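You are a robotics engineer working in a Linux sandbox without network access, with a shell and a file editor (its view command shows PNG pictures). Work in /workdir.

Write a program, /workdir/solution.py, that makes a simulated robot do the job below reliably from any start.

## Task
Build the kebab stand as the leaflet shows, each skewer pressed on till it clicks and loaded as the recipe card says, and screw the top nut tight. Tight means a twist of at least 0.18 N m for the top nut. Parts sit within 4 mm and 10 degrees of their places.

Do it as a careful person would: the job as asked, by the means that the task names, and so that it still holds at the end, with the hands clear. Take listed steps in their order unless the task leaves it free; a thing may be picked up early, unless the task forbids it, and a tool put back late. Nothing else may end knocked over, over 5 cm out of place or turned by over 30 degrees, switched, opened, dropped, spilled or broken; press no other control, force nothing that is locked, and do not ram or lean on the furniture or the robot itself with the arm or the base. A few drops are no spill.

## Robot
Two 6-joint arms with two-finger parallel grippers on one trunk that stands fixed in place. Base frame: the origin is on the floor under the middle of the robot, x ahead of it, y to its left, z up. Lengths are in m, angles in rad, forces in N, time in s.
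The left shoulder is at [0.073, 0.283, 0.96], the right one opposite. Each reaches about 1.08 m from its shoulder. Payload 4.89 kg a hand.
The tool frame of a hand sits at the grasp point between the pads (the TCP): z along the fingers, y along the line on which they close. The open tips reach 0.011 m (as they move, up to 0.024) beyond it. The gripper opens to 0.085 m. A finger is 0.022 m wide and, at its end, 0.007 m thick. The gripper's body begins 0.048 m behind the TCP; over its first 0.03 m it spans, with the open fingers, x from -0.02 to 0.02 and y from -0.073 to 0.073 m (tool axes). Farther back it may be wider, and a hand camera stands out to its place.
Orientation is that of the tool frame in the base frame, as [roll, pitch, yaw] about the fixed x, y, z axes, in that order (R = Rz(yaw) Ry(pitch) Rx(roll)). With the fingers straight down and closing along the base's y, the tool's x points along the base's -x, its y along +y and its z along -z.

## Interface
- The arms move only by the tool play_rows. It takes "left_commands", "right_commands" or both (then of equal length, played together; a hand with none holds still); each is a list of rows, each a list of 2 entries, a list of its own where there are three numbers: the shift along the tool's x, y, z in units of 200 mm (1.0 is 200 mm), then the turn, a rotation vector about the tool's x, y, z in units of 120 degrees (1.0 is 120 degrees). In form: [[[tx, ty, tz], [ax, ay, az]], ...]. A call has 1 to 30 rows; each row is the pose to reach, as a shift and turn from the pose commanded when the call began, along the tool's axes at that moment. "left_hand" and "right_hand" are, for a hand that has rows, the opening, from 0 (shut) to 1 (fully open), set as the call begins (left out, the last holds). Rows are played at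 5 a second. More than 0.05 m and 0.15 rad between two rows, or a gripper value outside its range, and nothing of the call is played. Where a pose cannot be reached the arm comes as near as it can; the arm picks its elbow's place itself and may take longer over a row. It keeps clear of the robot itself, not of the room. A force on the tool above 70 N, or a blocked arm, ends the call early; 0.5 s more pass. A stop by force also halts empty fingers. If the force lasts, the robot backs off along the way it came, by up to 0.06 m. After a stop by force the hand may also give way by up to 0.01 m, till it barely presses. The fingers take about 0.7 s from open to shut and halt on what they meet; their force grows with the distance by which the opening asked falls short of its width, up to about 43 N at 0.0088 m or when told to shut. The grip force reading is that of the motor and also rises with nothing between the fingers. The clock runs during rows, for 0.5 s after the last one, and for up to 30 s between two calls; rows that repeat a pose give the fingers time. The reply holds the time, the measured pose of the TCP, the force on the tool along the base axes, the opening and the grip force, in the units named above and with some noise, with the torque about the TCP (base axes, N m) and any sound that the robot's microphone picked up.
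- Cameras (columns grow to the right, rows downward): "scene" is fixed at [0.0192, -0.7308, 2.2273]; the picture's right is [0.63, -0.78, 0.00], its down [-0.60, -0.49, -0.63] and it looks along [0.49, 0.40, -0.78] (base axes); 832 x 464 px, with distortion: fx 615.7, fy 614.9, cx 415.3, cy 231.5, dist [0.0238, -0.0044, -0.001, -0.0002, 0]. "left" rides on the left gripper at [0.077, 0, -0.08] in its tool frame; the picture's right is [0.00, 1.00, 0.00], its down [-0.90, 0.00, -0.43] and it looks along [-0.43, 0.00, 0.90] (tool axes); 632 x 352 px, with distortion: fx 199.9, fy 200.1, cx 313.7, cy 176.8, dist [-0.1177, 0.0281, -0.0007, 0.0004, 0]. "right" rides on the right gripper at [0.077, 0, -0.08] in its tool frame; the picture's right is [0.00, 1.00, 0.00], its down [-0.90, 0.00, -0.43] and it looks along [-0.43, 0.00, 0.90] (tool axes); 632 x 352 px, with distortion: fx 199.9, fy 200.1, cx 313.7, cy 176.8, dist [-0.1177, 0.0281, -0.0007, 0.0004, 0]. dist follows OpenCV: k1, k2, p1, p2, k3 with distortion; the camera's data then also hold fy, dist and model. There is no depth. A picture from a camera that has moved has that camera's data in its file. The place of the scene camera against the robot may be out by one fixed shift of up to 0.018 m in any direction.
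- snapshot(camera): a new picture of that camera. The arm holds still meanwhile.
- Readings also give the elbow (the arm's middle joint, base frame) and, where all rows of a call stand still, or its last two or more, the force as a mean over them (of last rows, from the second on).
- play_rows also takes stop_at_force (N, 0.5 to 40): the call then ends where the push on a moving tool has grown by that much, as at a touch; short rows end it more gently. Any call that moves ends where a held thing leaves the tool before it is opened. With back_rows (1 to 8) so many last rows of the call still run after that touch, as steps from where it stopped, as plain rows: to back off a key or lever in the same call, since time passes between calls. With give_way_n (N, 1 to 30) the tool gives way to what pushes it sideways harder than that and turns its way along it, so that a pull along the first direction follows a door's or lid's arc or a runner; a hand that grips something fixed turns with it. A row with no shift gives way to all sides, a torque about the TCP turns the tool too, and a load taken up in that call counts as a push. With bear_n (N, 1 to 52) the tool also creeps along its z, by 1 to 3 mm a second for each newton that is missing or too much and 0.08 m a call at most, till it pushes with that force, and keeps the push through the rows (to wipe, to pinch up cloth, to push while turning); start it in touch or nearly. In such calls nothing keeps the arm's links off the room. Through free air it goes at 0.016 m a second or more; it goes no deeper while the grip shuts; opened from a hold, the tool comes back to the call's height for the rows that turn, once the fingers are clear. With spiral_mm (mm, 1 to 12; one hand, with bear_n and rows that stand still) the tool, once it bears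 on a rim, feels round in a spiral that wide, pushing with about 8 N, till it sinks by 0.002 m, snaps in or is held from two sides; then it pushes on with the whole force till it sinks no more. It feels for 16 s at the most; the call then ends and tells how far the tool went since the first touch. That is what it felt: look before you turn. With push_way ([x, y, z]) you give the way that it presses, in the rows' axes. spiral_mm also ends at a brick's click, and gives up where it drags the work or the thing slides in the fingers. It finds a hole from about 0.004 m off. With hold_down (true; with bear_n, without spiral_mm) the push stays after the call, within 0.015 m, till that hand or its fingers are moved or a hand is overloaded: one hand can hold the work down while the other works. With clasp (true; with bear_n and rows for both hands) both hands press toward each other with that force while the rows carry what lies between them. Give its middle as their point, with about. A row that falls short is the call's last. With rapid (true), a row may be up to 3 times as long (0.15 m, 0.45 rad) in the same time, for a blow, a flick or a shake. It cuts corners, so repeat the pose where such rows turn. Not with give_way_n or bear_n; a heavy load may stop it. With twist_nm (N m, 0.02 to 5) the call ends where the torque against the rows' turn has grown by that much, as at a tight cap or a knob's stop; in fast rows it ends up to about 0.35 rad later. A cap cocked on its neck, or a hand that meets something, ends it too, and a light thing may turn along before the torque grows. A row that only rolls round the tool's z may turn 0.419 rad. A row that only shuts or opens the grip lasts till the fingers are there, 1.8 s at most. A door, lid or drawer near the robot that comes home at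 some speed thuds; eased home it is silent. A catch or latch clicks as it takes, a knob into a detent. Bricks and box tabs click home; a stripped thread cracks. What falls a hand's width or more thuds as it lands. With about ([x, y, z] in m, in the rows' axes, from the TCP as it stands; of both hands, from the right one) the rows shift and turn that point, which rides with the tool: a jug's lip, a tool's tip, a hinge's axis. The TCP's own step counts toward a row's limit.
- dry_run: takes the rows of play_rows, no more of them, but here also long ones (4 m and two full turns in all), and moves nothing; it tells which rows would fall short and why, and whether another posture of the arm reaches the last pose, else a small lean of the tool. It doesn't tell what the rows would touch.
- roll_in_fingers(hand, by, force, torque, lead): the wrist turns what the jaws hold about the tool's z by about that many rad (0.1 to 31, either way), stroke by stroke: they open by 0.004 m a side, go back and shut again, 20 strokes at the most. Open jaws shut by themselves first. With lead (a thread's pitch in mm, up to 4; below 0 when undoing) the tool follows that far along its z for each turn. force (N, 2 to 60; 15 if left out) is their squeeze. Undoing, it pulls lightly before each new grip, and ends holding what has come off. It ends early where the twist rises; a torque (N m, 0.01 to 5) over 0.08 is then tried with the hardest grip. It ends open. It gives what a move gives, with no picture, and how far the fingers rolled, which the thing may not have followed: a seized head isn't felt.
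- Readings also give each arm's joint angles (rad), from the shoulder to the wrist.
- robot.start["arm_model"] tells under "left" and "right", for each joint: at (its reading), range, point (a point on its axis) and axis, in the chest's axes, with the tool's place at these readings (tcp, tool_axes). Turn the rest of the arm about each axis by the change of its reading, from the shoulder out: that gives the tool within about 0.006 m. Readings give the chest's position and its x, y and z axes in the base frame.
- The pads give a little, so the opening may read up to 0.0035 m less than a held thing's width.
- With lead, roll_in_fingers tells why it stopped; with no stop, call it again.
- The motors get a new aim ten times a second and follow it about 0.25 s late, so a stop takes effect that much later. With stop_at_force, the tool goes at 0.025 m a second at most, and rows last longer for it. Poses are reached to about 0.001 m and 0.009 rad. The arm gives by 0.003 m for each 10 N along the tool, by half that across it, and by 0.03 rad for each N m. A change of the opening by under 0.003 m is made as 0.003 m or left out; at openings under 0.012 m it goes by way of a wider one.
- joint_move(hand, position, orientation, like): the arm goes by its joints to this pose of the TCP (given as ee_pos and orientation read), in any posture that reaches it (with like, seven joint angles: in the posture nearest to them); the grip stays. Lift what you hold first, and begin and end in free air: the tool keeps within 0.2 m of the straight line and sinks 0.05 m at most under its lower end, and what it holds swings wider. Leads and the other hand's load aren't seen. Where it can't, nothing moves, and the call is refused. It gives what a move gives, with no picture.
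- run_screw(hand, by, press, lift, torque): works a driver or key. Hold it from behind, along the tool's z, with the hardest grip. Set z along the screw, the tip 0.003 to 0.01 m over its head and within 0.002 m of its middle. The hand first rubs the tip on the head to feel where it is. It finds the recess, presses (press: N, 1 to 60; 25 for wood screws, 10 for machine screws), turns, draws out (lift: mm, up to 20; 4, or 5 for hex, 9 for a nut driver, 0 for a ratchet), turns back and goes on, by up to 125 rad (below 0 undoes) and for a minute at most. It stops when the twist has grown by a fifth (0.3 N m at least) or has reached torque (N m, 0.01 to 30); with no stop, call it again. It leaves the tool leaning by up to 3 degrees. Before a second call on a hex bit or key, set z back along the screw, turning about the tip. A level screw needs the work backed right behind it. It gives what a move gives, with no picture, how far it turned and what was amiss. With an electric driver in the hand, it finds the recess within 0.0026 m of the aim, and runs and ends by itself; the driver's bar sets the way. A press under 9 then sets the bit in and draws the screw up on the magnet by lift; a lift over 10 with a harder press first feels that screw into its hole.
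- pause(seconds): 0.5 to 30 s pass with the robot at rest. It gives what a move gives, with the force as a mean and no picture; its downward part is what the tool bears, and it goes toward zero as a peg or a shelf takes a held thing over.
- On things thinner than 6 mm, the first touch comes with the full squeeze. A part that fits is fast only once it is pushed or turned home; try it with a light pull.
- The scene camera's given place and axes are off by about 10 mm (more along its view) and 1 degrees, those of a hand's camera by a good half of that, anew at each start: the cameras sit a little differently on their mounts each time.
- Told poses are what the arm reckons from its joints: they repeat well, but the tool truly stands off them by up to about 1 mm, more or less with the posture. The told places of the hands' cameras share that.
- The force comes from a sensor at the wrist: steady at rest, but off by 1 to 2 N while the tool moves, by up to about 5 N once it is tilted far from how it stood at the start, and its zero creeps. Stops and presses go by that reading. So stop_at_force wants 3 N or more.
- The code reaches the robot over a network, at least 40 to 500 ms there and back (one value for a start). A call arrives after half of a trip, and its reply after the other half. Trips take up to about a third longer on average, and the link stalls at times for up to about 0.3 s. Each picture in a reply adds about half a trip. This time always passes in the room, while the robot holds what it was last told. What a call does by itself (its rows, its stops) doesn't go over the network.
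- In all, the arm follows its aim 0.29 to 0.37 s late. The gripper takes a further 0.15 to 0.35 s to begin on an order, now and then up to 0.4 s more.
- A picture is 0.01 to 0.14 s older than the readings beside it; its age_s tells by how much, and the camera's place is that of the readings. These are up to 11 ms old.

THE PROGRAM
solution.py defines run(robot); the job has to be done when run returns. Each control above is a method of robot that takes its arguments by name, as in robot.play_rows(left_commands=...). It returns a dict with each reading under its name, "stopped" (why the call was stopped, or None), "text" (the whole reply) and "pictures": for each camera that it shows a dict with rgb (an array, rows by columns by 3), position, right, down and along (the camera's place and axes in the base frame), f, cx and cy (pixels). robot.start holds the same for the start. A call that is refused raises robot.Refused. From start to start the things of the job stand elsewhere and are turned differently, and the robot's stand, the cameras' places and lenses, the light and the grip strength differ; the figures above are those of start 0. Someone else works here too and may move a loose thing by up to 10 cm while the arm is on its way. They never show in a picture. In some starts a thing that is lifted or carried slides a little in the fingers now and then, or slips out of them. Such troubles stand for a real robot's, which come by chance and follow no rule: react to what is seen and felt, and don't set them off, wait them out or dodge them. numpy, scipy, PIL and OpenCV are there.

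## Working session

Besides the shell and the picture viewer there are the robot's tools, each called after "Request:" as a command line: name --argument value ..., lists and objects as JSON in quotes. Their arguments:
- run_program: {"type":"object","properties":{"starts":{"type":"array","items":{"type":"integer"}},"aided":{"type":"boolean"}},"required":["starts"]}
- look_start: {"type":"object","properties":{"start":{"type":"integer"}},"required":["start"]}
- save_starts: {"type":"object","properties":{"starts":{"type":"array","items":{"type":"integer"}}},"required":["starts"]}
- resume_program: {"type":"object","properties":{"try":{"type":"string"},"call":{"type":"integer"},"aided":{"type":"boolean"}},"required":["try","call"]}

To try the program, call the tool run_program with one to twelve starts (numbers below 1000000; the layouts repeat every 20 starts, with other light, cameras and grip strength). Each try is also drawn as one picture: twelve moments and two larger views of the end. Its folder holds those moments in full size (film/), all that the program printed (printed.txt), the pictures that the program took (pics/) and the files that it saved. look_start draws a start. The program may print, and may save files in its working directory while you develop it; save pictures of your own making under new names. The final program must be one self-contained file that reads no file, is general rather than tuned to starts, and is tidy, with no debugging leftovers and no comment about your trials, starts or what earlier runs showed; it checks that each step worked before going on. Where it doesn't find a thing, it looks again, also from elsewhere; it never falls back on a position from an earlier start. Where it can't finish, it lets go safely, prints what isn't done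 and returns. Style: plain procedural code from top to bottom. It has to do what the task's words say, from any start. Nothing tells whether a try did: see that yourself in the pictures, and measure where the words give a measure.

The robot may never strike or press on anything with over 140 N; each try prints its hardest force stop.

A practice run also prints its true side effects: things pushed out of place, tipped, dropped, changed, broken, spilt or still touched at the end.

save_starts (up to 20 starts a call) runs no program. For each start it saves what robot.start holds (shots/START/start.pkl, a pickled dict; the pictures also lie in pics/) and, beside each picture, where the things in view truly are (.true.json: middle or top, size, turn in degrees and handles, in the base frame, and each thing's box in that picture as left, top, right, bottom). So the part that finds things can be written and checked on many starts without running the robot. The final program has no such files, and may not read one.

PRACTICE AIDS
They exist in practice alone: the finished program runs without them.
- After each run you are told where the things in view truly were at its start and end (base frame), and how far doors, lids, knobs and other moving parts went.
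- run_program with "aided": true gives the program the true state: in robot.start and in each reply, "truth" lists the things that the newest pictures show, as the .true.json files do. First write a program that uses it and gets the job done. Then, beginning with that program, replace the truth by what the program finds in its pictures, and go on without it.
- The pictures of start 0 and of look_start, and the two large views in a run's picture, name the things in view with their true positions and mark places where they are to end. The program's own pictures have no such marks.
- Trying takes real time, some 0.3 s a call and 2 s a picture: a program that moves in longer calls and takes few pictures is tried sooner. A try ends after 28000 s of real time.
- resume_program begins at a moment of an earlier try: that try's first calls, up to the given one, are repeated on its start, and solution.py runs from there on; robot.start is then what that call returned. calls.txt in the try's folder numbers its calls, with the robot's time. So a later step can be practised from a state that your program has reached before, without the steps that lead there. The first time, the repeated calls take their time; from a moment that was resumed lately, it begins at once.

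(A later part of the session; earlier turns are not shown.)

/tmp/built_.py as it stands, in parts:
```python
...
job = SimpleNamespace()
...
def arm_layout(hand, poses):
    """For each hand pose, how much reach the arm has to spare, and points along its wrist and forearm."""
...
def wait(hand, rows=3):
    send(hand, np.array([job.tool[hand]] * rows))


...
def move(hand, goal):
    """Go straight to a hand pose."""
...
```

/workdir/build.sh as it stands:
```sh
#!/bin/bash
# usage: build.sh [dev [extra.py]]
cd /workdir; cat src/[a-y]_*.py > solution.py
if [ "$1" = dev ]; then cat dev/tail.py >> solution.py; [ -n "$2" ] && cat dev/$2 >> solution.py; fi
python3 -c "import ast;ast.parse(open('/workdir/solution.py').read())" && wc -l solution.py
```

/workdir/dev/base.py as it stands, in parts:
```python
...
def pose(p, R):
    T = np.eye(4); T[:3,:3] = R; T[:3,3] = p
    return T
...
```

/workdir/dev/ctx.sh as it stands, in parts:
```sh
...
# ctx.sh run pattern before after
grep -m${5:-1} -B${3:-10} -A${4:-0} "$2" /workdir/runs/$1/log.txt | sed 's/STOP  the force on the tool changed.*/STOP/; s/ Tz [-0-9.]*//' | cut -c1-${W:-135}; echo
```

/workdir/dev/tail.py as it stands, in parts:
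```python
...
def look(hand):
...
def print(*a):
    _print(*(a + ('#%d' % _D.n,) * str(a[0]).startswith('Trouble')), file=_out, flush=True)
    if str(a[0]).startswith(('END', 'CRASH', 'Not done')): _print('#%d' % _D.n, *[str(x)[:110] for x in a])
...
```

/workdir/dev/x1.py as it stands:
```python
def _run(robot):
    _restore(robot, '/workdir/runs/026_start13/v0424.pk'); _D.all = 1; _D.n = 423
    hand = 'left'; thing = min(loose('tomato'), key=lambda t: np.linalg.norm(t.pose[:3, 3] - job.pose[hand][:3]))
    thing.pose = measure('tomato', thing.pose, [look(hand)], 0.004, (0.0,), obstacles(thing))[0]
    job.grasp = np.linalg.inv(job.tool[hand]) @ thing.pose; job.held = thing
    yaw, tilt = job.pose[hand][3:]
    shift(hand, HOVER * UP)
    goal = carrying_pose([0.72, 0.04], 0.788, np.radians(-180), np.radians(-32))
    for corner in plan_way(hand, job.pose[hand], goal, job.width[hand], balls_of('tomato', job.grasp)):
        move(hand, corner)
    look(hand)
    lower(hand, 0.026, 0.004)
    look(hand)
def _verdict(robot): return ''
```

Request:
resume_program --try "026_start13" --call 423 --aided true

```text
start 13: the program ran to its end; ended at 944 s after 6 calls; force stops 0; side effects: kebab tomato1 is still touched; picture: runs/027_start13/film.png
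truly, at the start (base frame, m): kebab stand middle [0.872, -0.156, 0.826], turned 177.0 degrees; corn wheel middle [0.698, 0.113, 0.761], turned -18.0 degrees; onion round middle [0.683, -0.045, 0.748], turned 6.0 degrees; courgette round middle [0.691, -0.197, 0.749], turned -139.0 degrees; tomato chunk middle [0.995, 0.006, 0.756], turned 5.0 degrees; courgette round middle [0.972, 0.251, 0.757], turned -171.0 degrees; tomato chunk middle [0.704, 0.33, 0.751], turned 29.0 degrees; corn wheel middle [0.899, 0.354, 0.753], turned 112.0 degrees; onion round middle [0.798, 0.141, 0.756], turned 4.0 degrees; onion round middle [0.818, 0.235, 0.756], turned 65.0 degrees; courgette round middle [0.904, 0.243, 0.757], turned -120.0 degrees; tomato chunk middle [0.804, 0.054, 0.759], turned 42.0 degrees; corn wheel middle [0.697, 0.227, 0.761], turned 177.0 degrees; three-armed holder middle [0.982, -0.363, 0.749], turned 93.0 degrees; butter cup middle [0.847, -0.466, 0.751], turned 11.0 degrees; upright skewer middle [0.756, -0.384, 0.811], turned -91.0 degrees
truly, at the end (base frame, m): kebab stand middle [0.872, -0.156, 0.826], turned 177.0 degrees; corn wheel middle [0.947, -0.134, 0.781], turned -17.0 degrees; onion round middle [0.898, -0.21, 0.777], turned 4.0 degrees; courgette round middle [0.858, -0.129, 0.778], turned -140.0 degrees; tomato chunk middle [0.725, 0.041, 0.775], turned 9.0 degrees; courgette round middle [0.947, -0.134, 0.821], turned -169.0 degrees; tomato chunk middle [0.898, -0.21, 0.815], turned 71.0 degrees; corn wheel middle [0.899, 0.354, 0.753], turned 112.0 degrees; onion round middle [0.948, -0.135, 0.803], turned 6.0 degrees; onion round middle [0.818, 0.235, 0.756], turned 65.0 degrees; courgette round middle [0.899, -0.209, 0.795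], turned -122.0 degrees; tomato chunk middle [0.857, -0.13, 0.798], turned 43.0 degrees; corn wheel middle [0.857, -0.129, 0.822], turned 171.0 degrees; three-armed holder middle [0.982, -0.363, 0.749], turned 93.0 degrees; butter cup middle [0.847, -0.466, 0.751], turned 11.0 degrees; upright skewer middle [0.858, -0.129, 0.816], turned -90.0 degrees
#429 END real 926
```

```bash
cd /workdir; d=$(ls -d runs/0*_start13 | tail -1); echo $d; sed 's/ Tz [-0-9.]*//' $d/log.txt | cut -c1-140
```

```text
runs/027_start13
  #424 measure tomato q0.90 moved [-1.6 -2.9  0. ] 0.0 err [-1.4 -1.9 -2. ] tilt 19
  #425 t937 l  [0.9866 0.0055 0.8286] F [0.2, 2.3, -1.4] w 0.0361 8.9  
  #426 t941 l  [0.7147 0.0413 0.8194] F [0.7, 2.3, -1.2] w 0.0356 3.8  
  #427 held tomato in _run: err [-1.9 -1.2 -1.6] tilt 19
  #428 t944 l stop=4 [0.715  0.0412 0.7934] F [0.5, 2.3, -0.8] w 0.0356 3.9  
  #429 held tomato in _run: err [-1.6 -1.3 -1.6] tilt 19
END real 926 
```

```bash
cd /workdir; python3 - <<'EOF'
s=open('dev/x1.py').read()
i=s.index("    for corner in"); j=s.index("def _verdict")
open('dev/x1.py','w').write(s[:i]+'''    for corner in np.linspace(job.pose[hand], goal, 10)[1:]:
        move(hand, corner)
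    p = job.pose[hand].copy()
    for k in range(3):
        move(hand, p + [0.25, 0, 0.01, 0, 0]); move(hand, p)
    look(hand)
'''+s[j:])
EOF
./build.sh dev x1.py
```

```text
1598 solution.py
```

Request:
resume_program --try "026_start13" --call 423

```text
start 13: the program ran to its end; ended at 974 s after 18 calls; force stops 0; side effects: kebab tomato1 is still touched; picture: runs/028_start13/film.png
truly, at the start (base frame, m): kebab stand middle [0.872, -0.156, 0.826], turned 177.0 degrees; corn wheel middle [0.698, 0.113, 0.761], turned -18.0 degrees; onion round middle [0.683, -0.045, 0.748], turned 6.0 degrees; courgette round middle [0.691, -0.197, 0.749], turned -139.0 degrees; tomato chunk middle [0.995, 0.006, 0.756], turned 5.0 degrees; courgette round middle [0.972, 0.251, 0.757], turned -171.0 degrees; tomato chunk middle [0.704, 0.33, 0.751], turned 29.0 degrees; corn wheel middle [0.899, 0.354, 0.753], turned 112.0 degrees; onion round middle [0.798, 0.141, 0.756], turned 4.0 degrees; onion round middle [0.818, 0.235, 0.756], turned 65.0 degrees; courgette round middle [0.904, 0.243, 0.757], turned -120.0 degrees; tomato chunk middle [0.804, 0.054, 0.759], turned 42.0 degrees; corn wheel middle [0.697, 0.227, 0.761], turned 177.0 degrees; three-armed holder middle [0.982, -0.363, 0.749], turned 93.0 degrees; butter cup middle [0.847, -0.466, 0.751], turned 11.0 degrees; upright skewer middle [0.756, -0.384, 0.811], turned -91.0 degrees
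truly, at the end (base frame, m): kebab stand middle [0.872, -0.156, 0.826], turned 177.0 degrees; corn wheel middle [0.947, -0.134, 0.781], turned -17.0 degrees; onion round middle [0.898, -0.21, 0.777], turned 4.0 degrees; courgette round middle [0.858, -0.129, 0.778], turned -140.0 degrees; tomato chunk middle [0.725, 0.041, 0.8], turned 5.0 degrees; courgette round middle [0.947, -0.134, 0.821], turned -169.0 degrees; tomato chunk middle [0.898, -0.21, 0.815], turned 71.0 degrees; corn wheel middle [0.899, 0.354, 0.753], turned 112.0 degrees; onion round middle [0.948, -0.135, 0.803], turned 6.0 degrees; onion round middle [0.818, 0.235, 0.756], turned 65.0 degrees; courgette round middle [0.899, -0.209, 0.795], turned -122.0 degrees; tomato chunk middle [0.857, -0.13, 0.798], turned 43.0 degrees; corn wheel middle [0.857, -0.129, 0.822], turned 171.0 degrees; three-armed holder middle [0.982, -0.363, 0.749], turned 93.0 degrees; butter cup middle [0.847, -0.466, 0.751], turned 11.0 degrees; upright skewer middle [0.858, -0.129, 0.816], turned -90.0 degrees
#441 END real 56
```

```bash
cd /workdir; d=$(ls -d runs/0*_start13 | tail -1); echo $d; sed 's/ Tz [-0-9.]*//' $d/log.txt | cut -c1-140
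```

```text
runs/028_start13
  #424 measure tomato q0.88 moved [-1.7 -3.1  0. ] 0.0 no truth
  #425 t937 l  [0.9864 0.0055 0.8288] F [0.6, 2.2, -1.6] w 0.0361 8.3  
  #426 t939 l  [0.9563 0.0095 0.8279] F [0.3, 2.3, -1.2] w 0.0361 8.5  
  #427 t941 l  [0.9265 0.014  0.8265] F [0.6, 2.1, -1.1] w 0.0361 8.7  
  #428 t943 l  [0.8954 0.0174 0.8253] F [0.3, 2.2, -1.5] w 0.0361 8.0  
  #429 t945 l  [0.8663 0.0215 0.8244] F [0.5, 2.2, -1.2] w 0.0361 8.4  
  #430 t947 l  [0.8356 0.0256 0.8232] F [0.8, 2.5, -1.2] w 0.0361 8.0  
  #431 t948 l  [0.8056 0.0291 0.8221] F [0.9, 2.1, -1.5] w 0.0361 8.7  
  #432 t950 l  [0.775  0.0333 0.8206] F [0.8, 2.3, -1.2] w 0.0361 8.4  
  #433 t952 l  [0.7451 0.0381 0.8193] F [0.1, 2.4, -1.0] w 0.0361 8.2  
  #434 t954 l  [0.7148 0.0417 0.8185] F [0.6, 2.0, -1.1] w 0.0361 8.7  
  #435 t958 l  [0.9649 0.0422 0.8283] F [0.5, 2.8, -1.2] w 0.0361 8.2  
  #436 t961 l  [0.7151 0.0411 0.8188] F [0.5, 2.5, -1.1] w 0.0361 8.7  
  #437 t964 l  [0.9642 0.0426 0.8282] F [0.2, 2.5, -1.2] w 0.0361 7.8  
  #438 t967 l  [0.715  0.0414 0.8185] F [0.5, 2.5, -1.5] w 0.0361 8.1  
  #439 t971 l  [0.9644 0.0422 0.8286] F [0.5, 2.4, -0.7] w 0.0361 8.5  
  #440 t974 l  [0.7153 0.041  0.8186] F [0.6, 2.3, -1.2] w 0.0361 7.9  
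  #441 held tomato in _run: no truth
END real 56 
```

```bash
cd /workdir; python3 - <<'EOF'
s=open('dev/x1.py').read()
i=s.index("    for corner in"); j=s.index("def _verdict")
open('dev/x1.py','w').write(s[:i]+'''    p = job.pose[hand].copy(); print(arm_layout(hand, p[None])[0], job.reply['left_joint angles'])
    wait(hand, 30)
    for k in range(3):
        move(hand, goal); print(job.reply['left_joint angles']); move(hand, p)
'''+s[j:])
EOF
./build.sh dev x1.py
```

```text
1596 solution.py
```

Request:
resume_program --try "026_start13" --call 423

```text
start 13: the program ran to its end; ended at 965 s after 9 calls; force stops 0; side effects: kebab tomato1 is still touched; picture: runs/029_start13/film.png
truly, at the start (base frame, m): kebab stand middle [0.872, -0.156, 0.826], turned 177.0 degrees; corn wheel middle [0.698, 0.113, 0.761], turned -18.0 degrees; onion round middle [0.683, -0.045, 0.748], turned 6.0 degrees; courgette round middle [0.691, -0.197, 0.749], turned -139.0 degrees; tomato chunk middle [0.995, 0.006, 0.756], turned 5.0 degrees; courgette round middle [0.972, 0.251, 0.757], turned -171.0 degrees; tomato chunk middle [0.704, 0.33, 0.751], turned 29.0 degrees; corn wheel middle [0.899, 0.354, 0.753], turned 112.0 degrees; onion round middle [0.798, 0.141, 0.756], turned 4.0 degrees; onion round middle [0.818, 0.235, 0.756], turned 65.0 degrees; courgette round middle [0.904, 0.243, 0.757], turned -120.0 degrees; tomato chunk middle [0.804, 0.054, 0.759], turned 42.0 degrees; corn wheel middle [0.697, 0.227, 0.761], turned 177.0 degrees; three-armed holder middle [0.982, -0.363, 0.749], turned 93.0 degrees; butter cup middle [0.847, -0.466, 0.751], turned 11.0 degrees; upright skewer middle [0.756, -0.384, 0.811], turned -91.0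 degrees
truly, at the end (base frame, m): kebab stand middle [0.872, -0.156, 0.826], turned 177.0 degrees; corn wheel middle [0.947, -0.134, 0.781], turned -17.0 degrees; onion round middle [0.898, -0.21, 0.777], turned 4.0 degrees; courgette round middle [0.858, -0.129, 0.778], turned -140.0 degrees; tomato chunk middle [0.996, 0.007, 0.81], turned 5.0 degrees; courgette round middle [0.947, -0.134, 0.821], turned -169.0 degrees; tomato chunk middle [0.898, -0.21, 0.815], turned 71.0 degrees; corn wheel middle [0.899, 0.354, 0.753], turned 112.0 degrees; onion round middle [0.948, -0.135, 0.803], turned 6.0 degrees; onion round middle [0.818, 0.235, 0.756], turned 65.0 degrees; courgette round middle [0.899, -0.209, 0.795], turned -122.0 degrees; tomato chunk middle [0.857, -0.13, 0.798], turned 43.0 degrees; corn wheel middle [0.857, -0.129, 0.822], turned 171.0 degrees; three-armed holder middle [0.982, -0.363, 0.749], turned 93.0 degrees; butter cup middle [0.847, -0.466, 0.751], turned 11.0 degrees; upright skewer middle [0.858, -0.129, 0.816], turned -90.0 degrees
#432 END real 45
```

```bash
cd /workdir; d=$(ls -d runs/0*_start13 | tail -1); echo $d; sed 's/ Tz [-0-9.]*//' $d/log.txt | cut -c1-140
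```

```text
runs/029_start13
  #424 measure tomato q0.88 moved [-1.7 -3.1  0. ] 0.0 no truth
  #425 t937 l  [0.9864 0.0055 0.8288] F [0.6, 2.2, -1.6] w 0.0361 8.3  
[0.0049] [0.33, 1.365, 0.0, 0.37, 2.272, 1.742, -2.866]
  #426 t944 l  [0.9864 0.0055 0.8288] F [0.6, 2.0, -1.3] w 0.0361 8.3  
  #427 t948 l  [0.7151 0.041  0.8194] F [0.7, 2.7, -0.8] w 0.0361 8.6  
[0.414, 0.75, 0.0, 1.67, 2.936, 1.78, -2.78]
  #428 t951 l  [0.9858 0.0066 0.8298] F [-0.1, 2.1, -1.0] w 0.0361 7.8  
  #429 t955 l  [0.7155 0.0405 0.8188] F [0.5, 2.4, -1.4] w 0.0361 8.3  
[0.417, 0.756, 0.0, 1.669, 2.943, 1.791, -2.78]
  #430 t958 l  [0.9864 0.0053 0.8285] F [0.0, 2.6, -1.0] w 0.0361 7.8  
  #431 t962 l  [0.7148 0.0414 0.8191] F [0.6, 2.2, -1.5] w 0.0361 8.6  
[0.415, 0.752, 0.0, 1.674, 2.946, 1.785, -2.787]
  #432 t965 l  [0.986  0.0066 0.8285] F [0.4, 2.2, -1.4] w 0.0361 8.3  
END real 45 
```

```bash
cd /workdir; ls; cat build.sh; wc -l src/*; cat src/a_head.py src/b_vision.py
```

```text
build.sh
dev
pics
runs
shots
solution.py
src
src_020
start0
#!/bin/bash
# usage: build.sh [dev [extra.py]]
cd /workdir; cat src/[a-y]_*.py > solution.py
if [ "$1" = dev ]; then cat dev/tail.py >> solution.py; [ -n "$2" ] && cat dev/$2 >> solution.py; fi
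python3 -c "import ast;ast.parse(open('/workdir/solution.py').read())" && wc -l solution.py
  113 src/a_head.py
  478 src/b_vision.py
  303 src/c_plan.py
  120 src/d_move.py
   96 src/e_survey.py
  377 src/f_steps.py
 1487 total
"""Build the kebab stand: skewers, four layers of food, holder, butter cup and top nut.

Only the hand cameras are used. A hand's pose is [x, y, z, yaw, tilt]: the tool points straight down at
tilt 0, and leans about its closing axis otherwise. A thing's pose is the 4x4 frame of the middle of its
underside. Lengths are in m, angles in rad.
"""
import heapq
import itertools
from types import SimpleNamespace

import cv2
import numpy as np
from scipy import ndimage
from scipy.optimize import least_squares, linear_sum_assignment
from scipy.spatial.distance import cdist
from scipy.spatial.transform import Rotation

# ---------------------------------------------------------------- the workplace and the parts

SIDE = {"right": -1, "left": 1}
TABLE, BOARD = 0.740, 0.748                 # heights of the table top and the cutting board
BOARD_HALF = (0.15, 0.13)                   # half the board's length and width
RACK_FLOOR = 0.745                          # where a skewer's foot stands in the rack
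TABLE_COLOUR = np.array([0.298, 0.386, 0.5])
WORK_AREA = (0.50, 1.24, -0.80, 0.70)       # x from, x to, y from, y to
SIGN_LEAN, SIGN_HEIGHT = 0.5, 0.27          # leaflet and recipe card: set-back per height, and height

FOODS = ("corn", "onion", "courgette", "tomato")
SIZE = {  # radius, height
    "corn": (0.024, 0.026), "onion": (0.0225, 0.017), "courgette": (0.0205, 0.019), "tomato": (0.020, 0.022),
    "skewer": (0.011, 0.132), "holder": (0.012, 0.018), "cup": (0.027, 0.022), "nut": (0.017, 0.028),
    "stand": (0.091, 0.172), "rack": (0.075, 0.015), "board": (0.195, 0.008),
}
USUAL_LEAN = 0.3                            # of a piece that lies across the board's edge
HOLE_SHADE = 0.0006                         # how far under a piece's top its hole looks darkest
PEG_RADIUS = 0.052
PEG_ANGLES = np.radians([210, 90, -30])     # LEFT, BACK and RIGHT on the card, counted from the handle
PEG_TOP, PEG_SEAT, FOOT_HEIGHT = 0.760, 0.750, 0.018
COLLAR_TOP, POST_TOP = 0.860, 0.912
POST_PARTS = ("holder", "cup", "nut")
THREAD_PITCH = 0.001
ATTEMPTS = 8                                # for each step of the job

UP = np.array([0.0, 0.0, 1.0])
NO_BALLS = np.zeros((0, 4))                 # bodies are modelled as balls: x, y, z, radius
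job = SimpleNamespace()


class Trouble(Exception):
    """A step did not work out; it may be tried again."""


# ---------------------------------------------------------------- geometry

def wrap(angle, period=2 * np.pi):
    return (angle + period / 2) % period - period / 2


def heading(angle):
    angle = np.asarray(angle, float)
    return np.stack([np.cos(angle), np.sin(angle), np.zeros_like(angle)], -1)


def frame(position, yaw=0.0):
    result = np.eye(4)
    result[:3, :3] = Rotation.from_rotvec(UP * yaw).as_matrix()
    result[:3, 3] = position
    return result


def yaw_of(pose):
    return np.arctan2(pose[1, 0], pose[0, 0])


def lean_of(pose):
    return np.arccos(np.clip(pose[2, 2], -1, 1))


def apply(pose, points):
    return np.asarray(points) @ pose[:3, :3].T + pose[:3, 3]


def tool_frames(poses):
    """4x4 frames of the tool for one or many hand poses."""
    poses = np.asarray(poses, float)
    ahead, tilt = heading(poses[..., 3]), poses[..., 4, None]
    result = np.zeros(poses.shape[:-1] + (4, 4))
    result[..., :3, 0] = -np.cos(tilt) * ahead - np.sin(tilt) * UP
    result[..., :3, 1] = heading(poses[..., 3] + np.pi / 2)
    result[..., :3, 2] = np.sin(tilt) * ahead - np.cos(tilt) * UP
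    result[..., :3, 3] = poses[..., :3]
    result[..., 3, 3] = 1
    return result


def finger_reach(width):
    return 0.024 - 0.013 * ((width - 0.012) / 0.073) ** 2


def gripper_boxes(width):
    """Low and high corners of boxes round the half of the hand on the tool's +y side."""
    tip, pad = finger_reach(width), width / 2
    boxes = np.array([
        [-0.011, pad, tip - 0.012, 0.011, pad + 0.009, tip],
        [-0.011, pad, -0.020, 0.011, pad + 0.014, tip - 0.012],
        [-0.020, max(pad - 0.012, 0.006), -0.048, 0.020, pad + 0.032, -0.017],
        [-0.020, -0.01, -0.100, 0.020, 0.073, -0.048],
        [-0.038, -0.01, -0.140, 0.038, 0.040, -0.080],
        [-0.056, -0.01, -0.122, -0.030, 0.018, -0.078],
        [0.057, -0.01, -0.120, 0.099, 0.018, -0.078],
        [0.030, -0.01, -0.130, 0.072, 0.018, -0.098]])
    return boxes[:, :3], boxes[:, 3:]


# ---------------------------------------------------------------- pictures

def make_view(hand, picture, tool, width):
    """A picture with its camera, balanced on the table's colour, and a mask of what the fingers leave free."""
    axes = Rotation.from_matrix(np.column_stack([picture["right"], picture["down"], picture["along"]]))
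    view = SimpleNamespace(
        hand=hand, tool=tool, axes=axes.as_matrix(), position=np.array(picture["position"]),
        focal=np.array([picture["f"], picture["fy"]]), centre=np.array([picture["cx"], picture["cy"]]),
        dist=picture["dist"], rgb=picture["rgb"].astype(np.float32))
    mask = np.ones(view.rgb.shape[:2], np.uint8)
    mask[-40:] = 0
    pad = width / 2
    sections = [(0.013, pad - 0.001, pad + 0.010, finger_reach(width) + 0.002),     # half width, y from, y to, z
                (0.014, pad - 0.001, pad + 0.018, -0.015), (0.021, 0.0, pad + 0.036, -0.05)]
    for side, pair in itertools.product((1, -1), zip(sections, sections[1:])):
        corners = [(x, side * y, z) for half, inner, outer, z in pair for x in (-half, half) for y in (inner, outer)]
        pixels = project(view, apply(tool, corners))
        cv2.fillConvexPoly(mask, cv2.convexHull(pixels.astype(np.int32)), 0)
    view.mask = cv2.erode(mask, np.ones((7, 7)), borderValue=0)

    pixels = project(view, ground_grid(0.01, TABLE))
    colours = sample(view.rgb, pixels)[sample(view.mask, pixels) > 0] + 1
    redness = np.log(colours[:, 0] / colours[:, 2])
    table = np.median(colours[redness < np.percentile(redness, 10) + 0.15], 0)
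    job.casts[hand].append(table / table[2])
    view.rgb *= (TABLE_COLOUR / np.median(job.casts[hand], 0) / table[2]).astype(np.float32)
    return view


def camera(view, mount=None):
    """Place and axes of a view's camera, corrected for how it sits on its mount."""
    mount = job.mount[view.hand] if mount is None else mount
    return view.position + view.axes @ mount[:3], view.axes @ Rotation.from_rotvec(mount[3:]).as_matrix()


def project(view, points, mount=None):
    position, axes = camera(view, mount)
    local = (np.asarray(points) - position) @ axes
    flat = local[..., :2] / np.maximum(local[..., 2:], 1e-6)
    flat /= np.maximum(np.linalg.norm(flat, axis=-1, keepdims=True) / 2.4, 1)
    x, y = flat[..., 0], flat[..., 1]
    k1, k2, p1, p2, k3 = view.dist
    r2 = x * x + y * y
    radial = 1 + r2 * (k1 + r2 * (k2 + r2 * k3))
    bent = np.stack([x * radial + 2 * p1 * x * y + p2 * (r2 + 2 * x * x),
                     y * radial + p1 * (r2 + 2 * y * y) + 2 * p2 * x * y], -1)
    return bent * view.focal + view.centre


def sample(image, pixels):
    grid = pixels.reshape(len(pixels), -1, 2).astype(np.float32)
    values = cv2.remap(image, grid, None, cv2.INTER_LINEAR)
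    return values.reshape(pixels.shape[:-1] + image.shape[2:])


def ground_grid(step, height, area=WORK_AREA):
    xs, ys = np.arange(area[0], area[1], step), np.arange(area[2], area[3], step)
    return np.stack(np.broadcast_arrays(xs[:, None], ys[None, :], height), -1)


def colour_classes(rgb):
    hue, saturation, value = np.moveaxis(cv2.cvtColor(rgb, cv2.COLOR_RGB2HSV), -1, 0)

    def hues(first, last, least_saturation):
        return ((hue - first) % 360 < last - first) & (saturation > least_saturation)

    return {
        "table": hues(200, 230, 0.27) & (value > 0.22) | hues(185, 230, 0.14) & (value > 0.7),
        "corn": hues(38, 60, 0.25) & (value > 0.3),
        "onion": hues(265, 340, 0.08) & (value > 0.15),
        "courgette": hues(61, 160, 0.16),
        "tomato": hues(-15, 14, 0.33) & (value > 0.36),
        "cup": hues(0, 30, 0.5) & (value < 0.5),
        "rack": hues(20, 38, 0.24) & (saturation < 0.56),
        "handle": hues(170, 198, 0.52),
        "grey": (saturation < 0.27) & (value > 0.3),
        "dark": (value < 0.3) & (rgb[..., 2] > 0.9 * rgb[..., 0]),
    }


# ---------------------------------------------------------------- finding things roughly

CELL = 0.002


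def colour_maps(views, height, area=WORK_AREA):
    """For each colour class, a map of the level at this height: the share of the views that show it there."""
    grid = ground_grid(CELL, height, area)
    maps, total = {}, np.zeros(grid.shape[:2])
    for view in views:
        pixels = project(view, grid)
        offset = camera(view)[0] - grid
        distance = np.linalg.norm(offset, axis=-1)
        weight = sample(view.mask, pixels) * (offset[..., 2] / distance) ** 3
        total += weight
        for name, shown in colour_classes(sample(view.rgb, pixels)).items():
            maps[name] = maps.get(name, 0) + weight * shown
    maps = {name: (summed / np.maximum(total, 0.02)).astype(np.float32) for name, summed in maps.items()}
    return dict(maps, grid=grid, seen=total > 0.02)


def mean_under(image, stencil, reach):
    """The mean of a map under a stencil, given as a test on x and y, for each place of the stencil."""
    steps = np.arange(-round(reach / CELL), round(reach / CELL) + 1) * CELL
    kernel = stencil(steps[:, None], steps[None, :]).astype(np.float32)
    return cv2.filter2D(image, -1, kernel / kernel.sum(), borderType=cv2.BORDER_CONSTANT)


def ring_mean(image, inner, outer):
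    return mean_under(image, lambda x, y: (np.hypot(x, y) >= inner) & (np.hypot(x, y) <= outer), outer)


def bar_mean(image, yaws, start, end, half_width):
    def bars(x, y):
        along = np.array([x * np.cos(yaw) + y * np.sin(yaw) for yaw in yaws])
        across = np.array([y * np.cos(yaw) - x * np.sin(yaw) for yaw in yaws])
        return ((along >= start) & (along <= end) & (abs(across) <= half_width)).any(0)

    return mean_under(image, bars, end + half_width)


def likeness(kind, maps):
    """How much each place of the maps looks like a thing of this kind, and the thing's yaw there."""
    if kind == "stand":
        yaws = np.radians(np.arange(0, 360, 6))
        pan = ring_mean(1 - maps["table"], 0.06, 0.09) * (0.5 + ring_mean(maps["table"], 0.095, 0.11)) / 1.5
        scores = [pan * bar_mean(maps["handle"], [yaw], 0.112, 0.148, 0.01) for yaw in yaws]
    elif kind == "board":
        yaws = np.radians(np.arange(0, 180, 3))
        covered = sum(maps[name] for name in FOODS + ("grey",)).clip(0, 1) * maps["seen"]
        scores = [2.3 * bar_mean(covered, [yaw], -0.15, 0.15, 0.13)
                  - 1.3 * bar_mean(1 - maps["table"], [yaw], -0.175, 0.175, 0.155) for yaw in yaws]
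    elif kind == "rack":
        yaws = np.radians(np.arange(0, 180, 4))
        scores = [bar_mean(maps["rack"], [yaw], -0.075, 0.075, 0.025) for yaw in yaws]
    elif kind == "holder":
        yaws = np.radians(np.arange(0, 120, 5))
        scores = [bar_mean(maps["grey"], yaw + PEG_ANGLES - PEG_ANGLES[0], 0, 0.058, 0.004)
                  - 1.5 * bar_mean(1 - maps["table"], yaw + PEG_ANGLES - PEG_ANGLES[0] + np.pi, 0.025, 0.06, 0.012)
                  for yaw in yaws]
    else:
        yaws, radius = [0.0], SIZE[kind][0]
        colour = maps[{"nut": "dark", "skewer": "grey"}.get(kind, kind)]
        scores = [ring_mean(colour, {"corn": 0.016}.get(kind, 0.005), radius)
                  - 1.5 * ring_mean(colour, radius + 0.012, radius + 0.02)]
    return np.max(scores, 0), np.asarray(yaws)[np.argmax(scores, 0)]


def candidates(kind, maps, count, allowed=True):
    """The likeliest places of things of a kind, best first, as (score, x and y, yaw)."""
    score, yaw = likeness(kind, maps)
    score = np.nan_to_num(score) * allowed
    found = []
    for _ in range(count):
        cell = np.unravel_index(score.argmax(), score.shape)
        place = maps["grid"][cell][:2]
        found.append((score[cell], place, yaw[cell]))
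        score[np.linalg.norm(maps["grid"][..., :2] - place, axis=-1) < 0.035] = 0
    return found


def board_distance(points):
    """How far points lie outside the cutting board; below zero on it."""
    local = (points[..., :2] - job.board[:2, 3]) @ job.board[:2, :2]
    return (abs(local) - BOARD_HALF).max(-1)


def find_table(maps, things=()):
    """Note the table's front and side edges, and the line where the signs stand on it."""
    grid = maps["grid"]
    blue = ndimage.binary_opening(maps["table"] > 0.5, np.ones((5, 3))) | (board_distance(grid) < 0.005)
    labels = ndimage.label(blue)[0]
    blue = labels == 1 + np.bincount(labels.ravel())[1:].argmax()
    columns = np.flatnonzero(blue.sum(0) > 0.12 / CELL)
    job.table = (np.median(grid[blue.argmax(0)[columns], 0, 0]), grid[0, columns[0], 1], grid[0, columns[-1], 1])
    free = (maps["table"] > 0.35) | (board_distance(grid) < 0.01) | (table_margin(grid) < 0.01)
    for thing in things:
        free |= np.linalg.norm(grid[..., :2] - thing.pose[:2, 3], axis=-1) < SIZE[thing.kind][0] + 0.004
    labels = ndimage.label(ndimage.binary_opening(~free, np.ones((15, 15))))[0]
    signs = np.isin(labels, labels[-1]) & (labels > 0)
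    signs[-1] = True
    job.signs = grid[signs.argmax(0), np.arange(grid.shape[1])]


def table_margin(points):
    """How far points lie within the table's front and side edges."""
    front, right, left = job.table
    return np.minimum(points[..., 0] - front, np.minimum(points[..., 1] - right, left - points[..., 1]))


def sign_margin(points):
    """How far points lie in front of the signs."""
    return np.interp(points[..., 1], job.signs[:, 1], job.signs[:, 0]) - points[..., 0]


def on_table(points):
    return (table_margin(points) > -0.005) & (sign_margin(points) > 0)


# ---------------------------------------------------------------- calibrating a hand's camera

def find_hole(view, guess, reach):
    """Where the view shows the dark hole of a piece of food, on the level of this guess at it; or None."""
    step, edge = 0.0005, 24
    grid = ground_grid(step, guess[2], np.repeat(guess[:2], 2) + (reach + edge * step) * np.array([-1, 1, -1, 1]))
    pixels = project(view, grid)
    offset = camera(view)[0] - guess
    if offset[2] < 0.62 * np.linalg.norm(offset):
        return None
    light = sample(view.rgb, pixels).max(-1) + 0.01
    middle = ndimage.gaussian_filter(light, 5)
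    darkness = 1 - middle / ndimage.gaussian_filter(light, 9)
    around = np.min([np.roll(middle, shift, (0, 1)) for shift in np.round(18 * heading(np.arange(8) * np.pi / 4))
                     [:, :2].astype(int)], 0)
    likely = (darkness == ndimage.maximum_filter(darkness, 5)) * (around - middle)
    likely *= ndimage.minimum_filter(sample(view.mask, pixels), 2 * edge - 8)
    likely = np.pad(likely[edge:-edge, edge:-edge], edge)
    row, column = np.unravel_index(likely.argmax(), likely.shape)
    if likely.max() < 0.04:
        return None
    shift = [peak_offset(*darkness[row - 1:row + 2, column]), peak_offset(*darkness[row, column - 1:column + 2]), 0]
    return grid[row, column] + step * np.array(shift)


def peak_offset(before, peak, after):
    return np.clip(0.5 * (after - before) / np.maximum(2 * peak - before - after, 1e-9), -0.5, 0.5)


def hole_errors(views, tops, reach):
    """A function that tells by how many pixels the holes near these points miss given places, for a mount."""
    sights = []
    for view in views:
        holes = {index: find_hole(view, top, reach) for index, top in enumerate(tops)}
        seen = [index for index, hole in holes.items() if hole is not None]
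        if seen:
            sights.append((view, seen, project(view, [holes[index] for index in seen])))

    def errors(points, mount=None):
        misses = [(project(view, points[seen], mount) - pixels).ravel() for view, seen, pixels in sights]
        return np.concatenate([np.zeros(0)] + misses)

    return errors


def calibrate(hand, views):
    """Find how the camera sits on its mount, from the holes in the food as seen from many sides."""
    maps = colour_maps(views, 0.76)
    foods = [(*place, SIZE[kind][1] - HOLE_SHADE) for kind in FOODS
             for score, place, _ in candidates(kind, maps, 3, maps["grid"][..., 0] < 1.05) if score > 0.35]
    heights = np.reshape(foods, (-1, 3))[:, 2]
    tops = np.reshape(foods, (-1, 3)) + (TABLE + BOARD) / 2 * UP
    unknowns = np.concatenate([job.mount[hand], tops.ravel()])
    for reach, level_weight in ((0.022, 0), (0.01, 0), (0.004, 600)):
        misses = hole_errors(views, unknowns[6:].reshape(-1, 3), reach)
        if len(misses(tops)) < 40:
            raise Trouble(f"the {hand} camera sees too little of the food to be calibrated")

        def errors(values):
            points = values[6:].reshape(-1, 3)
            bases = points[:, 2] - heights
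            return np.concatenate([misses(points, values[:6]), 5 * values[:6], 5 * (points - tops).ravel(),
                                   level_weight * (bases - nearest_level(bases))])

        unknowns = least_squares(errors, unknowns, loss="cauchy", f_scale=60 * reach, x_scale=0.001, max_nfev=40).x
        job.mount[hand] = unknowns[:6]
    if np.median(abs(misses(unknowns[6:].reshape(-1, 3)))) > 0.3:
        raise Trouble(f"the pictures of the {hand} camera do not agree with each other")


def food_pose(kind, place, views):
    """The pose of a piece of food near this place, from its hole. It lies flat, or leans on the board's edge."""
    radius, height = SIZE[kind]
    guess = np.array([*place, (BOARD if board_distance(place) < 0 else TABLE) + height - HOLE_SHADE])
    top = guess
    for reach in (0.012, 0.004):
        misses = hole_errors(views, [top], reach)
        top = least_squares(lambda point: np.append(misses(point[None]), 30 * (point - guess)), top,
                            loss="cauchy", f_scale=60 * reach, x_scale=0.001).x
    base = top[2] + HOLE_SHADE - height
    if base < TABLE + 0.002 or board_distance(top) > radius + 0.015:
        return frame([*top[:2], TABLE])
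    if board_distance(top) < (0.006 if base > BOARD - 0.0007 else -0.004):
        return frame([*top[:2], BOARD])
    outward = [board_distance(top + 0.002 * step) - board_distance(top - 0.002 * step) for step in np.eye(3)[:2]]
    pose = frame(top, np.arctan2(outward[1], outward[0]))
    pose[:3, :3] = pose[:3, :3] @ Rotation.from_rotvec([0, USUAL_LEAN, 0]).as_matrix()
    return pose @ frame([0, 0, HOLE_SHADE - height])


def nearest_level(height):
    return np.where(height > (TABLE + BOARD) / 2, BOARD, TABLE)


# ---------------------------------------------------------------- measuring things by their edges

DARKER = (-0.4, -0.4, -0.2)
GREY_ON_BLUE = (1.4, 0.0, -0.83)
INSIDE = {  # weights of red, green and blue that make a thing stand out from what lies round it
    "corn": (0.5, 0.5, -1.0), "onion": (1.2, -1.4, 0.2), "courgette": (-0.2, 1.3, -1.1),
    "tomato": (1.0, -0.5, -0.5), "cup": (1.0, -0.3, -0.7), "handle": (-1.3, 1.0, 0.0),
    "nut": (0.2, -0.2, -0.8), "foot": (-0.62, 0.0, 1.0),
}
WALL = {  # radius of a round thing's outline, and the heights of its lower and upper edge
    "corn": (0.023, 0.0025, 0.0254), "onion": (0.0215, 0.0034, 0.0167), "courgette": (0.020, 0.001, 0.0187),
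    "tomato": (0.0185, 0.003, 0.0198), "cup": (0.027, 0.0055, 0.0207),
}


def circle(radius, height, weights, count, depth=0.0, centre=(0, 0, 0)):
    """Edge points: place, outward normal, depth of the wall below, and two sets of colour weights."""
    normals = heading(np.arange(count) * 2 * np.pi / count)
    return edge_rows(np.add(centre, radius * normals + height * UP), normals, depth, weights)


def straight(start, end, weights, count, depth=0.0):
    """Edge points along a line that has the thing on its left."""
    normal = np.cross(np.subtract(end, start), UP)
    return edge_rows(np.linspace(start, end, count), normal / np.linalg.norm(normal), depth, weights)


def edge_rows(points, normals, depth, weights):
    rows = np.zeros((len(points), 13))
    rows[:, :3], rows[:, 3:6], rows[:, 6], rows[:, 7:] = points, normals, depth, np.resize(weights, 6)
    return rows


def turned_copies(rows, count):
    copies = []
    for step in range(count):
        turn = frame(0, step * 2 * np.pi / count)
        copies.append(np.column_stack([apply(turn, rows[:, :3]), apply(turn, rows[:, 3:6]), rows[:, 6:]]))
    return np.concatenate(copies)


def outline(kind):
    """The edges by which a thing of this kind is measured."""
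    radius, height = SIZE[kind]
    if kind in WALL:
        rim, low, high = WALL[kind]
        parts = [circle(rim, high, INSIDE[kind], 32, depth=high - low), circle(0.0033, height - HOLE_SHADE, DARKER, 36)]
    elif kind == "skewer":
        parts = [circle(radius, FOOT_HEIGHT, (GREY_ON_BLUE, INSIDE["foot"]), 40)]
    elif kind == "nut":
        flat = straight((0.0153, -0.006, height), (0.0153, 0.006, height), INSIDE["nut"], 7, depth=0.012)
        parts = [turned_copies(flat, 6)]
    elif kind == "holder":
        arm = [circle(0.0091, 0.004, GREY_ON_BLUE, 16, centre=(PEG_RADIUS, 0, 0))[np.r_[0:6, 11:16]],
               straight((0.018, -0.005, 0.004), (0.041, -0.005, 0.004), GREY_ON_BLUE, 8),
               straight((0.041, 0.005, 0.004), (0.018, 0.005, 0.004), GREY_ON_BLUE, 8)]
        parts = [turned_copies(np.concatenate(arm), 3), circle(radius, height, GREY_ON_BLUE, 24),
                 circle(0.003, height, DARKER, 16)]
    elif kind == "board":
        corners = [(x * BOARD_HALF[0], y * BOARD_HALF[1], height) for x, y in ((1, 1), (-1, 1), (-1, -1), (1, -1))]
        parts = [straight(corners[side - 1], corners[side], GREY_ON_BLUE, 30, depth=height) for side in range(4)]
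    else:
        near, far, half, top = 0.109, 0.144, 0.0125, 0.0226
        parts = [circle(radius, 0.0191, GREY_ON_BLUE, 120)[4:-3],
                 straight((near, -half, top), (far, -half, top), INSIDE["handle"], 16, depth=0.0096),
                 straight((far, half, top), (near, half, top), INSIDE["handle"], 16, depth=0.0096)]
    return np.concatenate(parts)


def visible_edges(rows, pose, view, blockers):
    """Those edge points that the view shows: their rows, places, and normals in the picture."""
    points, normals = apply(pose, rows[:, :3]), rows[:, 3:6] @ pose[:3, :3].T
    eye = camera(view)[0]
    facing = np.sum((eye - points) * normals, 1) > 0
    points -= (facing * rows[:, 6])[:, None] * pose[:3, 2]
    pixels = project(view, points)
    tangents = project(view, points + 1e-4 * np.cross(pose[:3, 2], normals)) - pixels
    across = tangents[:, ::-1] * [1, -1] / np.maximum(np.linalg.norm(tangents, axis=1, keepdims=True), 1e-12)
    across *= np.sign(np.sum((project(view, points + 1e-4 * normals) - pixels) * across, 1))[:, None]
    distance = np.linalg.norm(points - eye, axis=1)
    along = (points - eye) / distance[:, None] @ (blockers[:, :3] - eye).T
    miss = np.sum((blockers[:, :3] - eye) ** 2, 1) - along ** 2
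    hidden = ((miss < (blockers[:, 3] + 0.002) ** 2) & (along > 0) & (along < distance[:, None] - 0.01)).any(1)
    shown = (sample(view.mask, pixels) > 0) & ~hidden
    return rows[shown], points[shown], across[shown]


def edge_strength(rows, view, pixels, across):
    """How sharply the colour turns into the thing's at these pixels, given as [edge point, trial, 2]."""
    step = 0.75 * across[:, None]
    change = sample(view.rgb, pixels - step) - sample(view.rgb, pixels + step)
    return np.einsum("ntc,nkc->ntk", change, rows[:, 7:].reshape(-1, 2, 3)).max(-1)


def search_pose(rows, pose, views, blockers, shifts, yaws=(0.0,)):
    """The best of the poses that differ from the given one by one of the shifts and one of the yaws."""
    best = (-np.inf, pose)
    for yaw in yaws:
        trial, score = pose @ frame(0, yaw), np.zeros(len(shifts))
        for view in views:
            shown, points, across = visible_edges(rows, trial, view, blockers)
            if len(shown):
                strength = edge_strength(shown, view, project(view, points[:, None] + shifts), across)
                score += np.tanh(strength / 0.06).sum(0)
        if score.max() > best[0]:
            best = (score.max(), frame(shifts[score.argmax()]) @ trial)
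    return best[1]


def fit_pose(rows, pose, views, blockers, freedoms):
    """Slide and turn a thing till its edges lie on those in the views.

    Each freedom is a shift and a turn about the thing's origin, in the base's axes. Returns the pose, the
    share of the visible edge that was found, and how many edge points that is.
    """
    freedoms, offsets, pose = np.array(freedoms, float), np.linspace(-3, 3, 13), pose.copy()
    for tolerance in (2.0, 1.5, 1.0, 0.7, 0.6, 0.6):
        misses, slopes, weights = [np.zeros(0)], [np.zeros((0, len(freedoms)))], [np.zeros(0)]
        for view in views:
            shown, points, across = visible_edges(rows, pose, view, blockers)
            if not len(shown):
                continue
            pixels = project(view, points)
            strength = edge_strength(shown, view, pixels[:, None] + offsets[:, None] * across[:, None], across)
            peak = 1 + (strength * np.exp(-(offsets / (2.5 * tolerance)) ** 2 / 2))[:, 1:-1].argmax(1)
            around = [strength[np.arange(len(peak)), peak + step] for step in (-1, 0, 1)]
            misses.append(offsets[peak] + 0.5 * peak_offset(*around))
            weights.append(np.clip(around[1] / 0.03 - 0.3, 0, 1))
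            motion = freedoms[:, :3] + np.cross(freedoms[:, 3:], (points - pose[:3, 3])[:, None])
            moved = project(view, points[:, None] + 1e-5 * motion) - pixels[:, None]
            slopes.append(np.einsum("nfc,nc->nf", moved, across) / 1e-5)
        misses, slopes, weights = map(np.concatenate, (misses, slopes, weights))
        robust = weights / (1 + (misses / tolerance) ** 2) ** 2
        damping = np.diag(np.where(freedoms[:, :3].any(1), 1e5, 10))
        step = np.linalg.solve(slopes.T * robust @ slopes + damping, slopes.T @ (robust * misses)) @ freedoms
        pose[:3, :3] = Rotation.from_rotvec(step[3:]).as_matrix() @ pose[:3, :3]
        pose[:3, 3] += step[:3]
    found = np.sum(weights * (abs(misses) < 1.2))
    return pose, found / max(len(misses), 1), found


def measure(kind, pose, views, reach, yaws=(0.0,), blockers=NO_BALLS):
    """The pose of a thing that stands near this one and at its height, and the share of its edge that was found."""
    rows = outline(kind)
    shifts = ground_grid(max(reach / 12, 0.0007), 0.0, reach * np.array([-1, 1.01, -1, 1.01])).reshape(-1, 3)
    pose = search_pose(rows, pose, views, blockers, shifts, yaws)
    freedoms = np.eye(6)[[0, 1, 5] if len(yaws) > 1 else [0, 1]]
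    pose, share, found = fit_pose(rows, pose, views, blockers, freedoms)
    return pose, min(share, 3 * found / len(rows))


def shows(view, kind, pose, blockers):
    """Whether the view shows a thing of this kind at this pose."""
    if kind not in FOODS:
        return measure(kind, pose, [view], 0.002, blockers=blockers)[1] > 0.5
    radius, height = SIZE[kind]
    top = visible_edges(circle(0.75 * radius, height, DARKER, 36), pose, view, blockers)[1]
    return len(top) > 8 and colour_classes(sample(view.rgb, project(view, top)[None]))[kind].mean() > 0.35


# ---------------------------------------------------------------- the recipe card

def read_recipe(view):
    """The foods for the LEFT, BACK and RIGHT skewer, from the bottom up, by the colours of the card's fields."""
    columns, rows = np.array([0.109, 0.0, -0.109]), np.array([0.038, 0.074, 0.110, 0.147])
    inside = [(y, z) for y in (-0.041, -0.02, 0.02, 0.041) for z in (-0.011, 0.011)]
    between = [(-0.054, 0.0), (0.054, 0.0)]
    spots = np.array([[[(column + y, row + z) for y, z in inside + between] for row in rows] for column in columns])
    classes = colour_classes(view.rgb)
    colours = np.stack([classes[kind] & (view.mask > 0) for kind in FOODS], -1).astype(np.float32)
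    feet = (job.signs[::2, None] * [1, 1, 0] + [(shift, 0, TABLE) for shift in np.arange(-0.02, 0.021, 0.005)])
    feet = feet[abs(feet[..., 1] - view.position[1]) < 0.3]
    best = (-np.inf, None)
    for yaw in np.radians(np.arange(-30, 31, 3)):
        on_card = spots @ [heading(yaw + np.pi / 2), 0.5 * heading(yaw) + 0.866 * UP]
        shown = sample(colours, project(view, feet[:, None, None, None] + on_card))
        shares = shown[..., :len(inside), :].mean(-2)
        score = (shares.max(-1) - 0.5 * shown[..., len(inside):, :].mean(-2).sum(-1)).mean((1, 2))
        if score.max() > best[0]:
            best = (score.max(), shares[score.argmax()])
    ranked = np.sort(best[1], -1)
    if (ranked[..., -1] - ranked[..., -2]).min() < 0.3:
        raise Trouble("the recipe card cannot be read")
    return [[FOODS[index] for index in column] for column in best[1].argmax(-1)]
```

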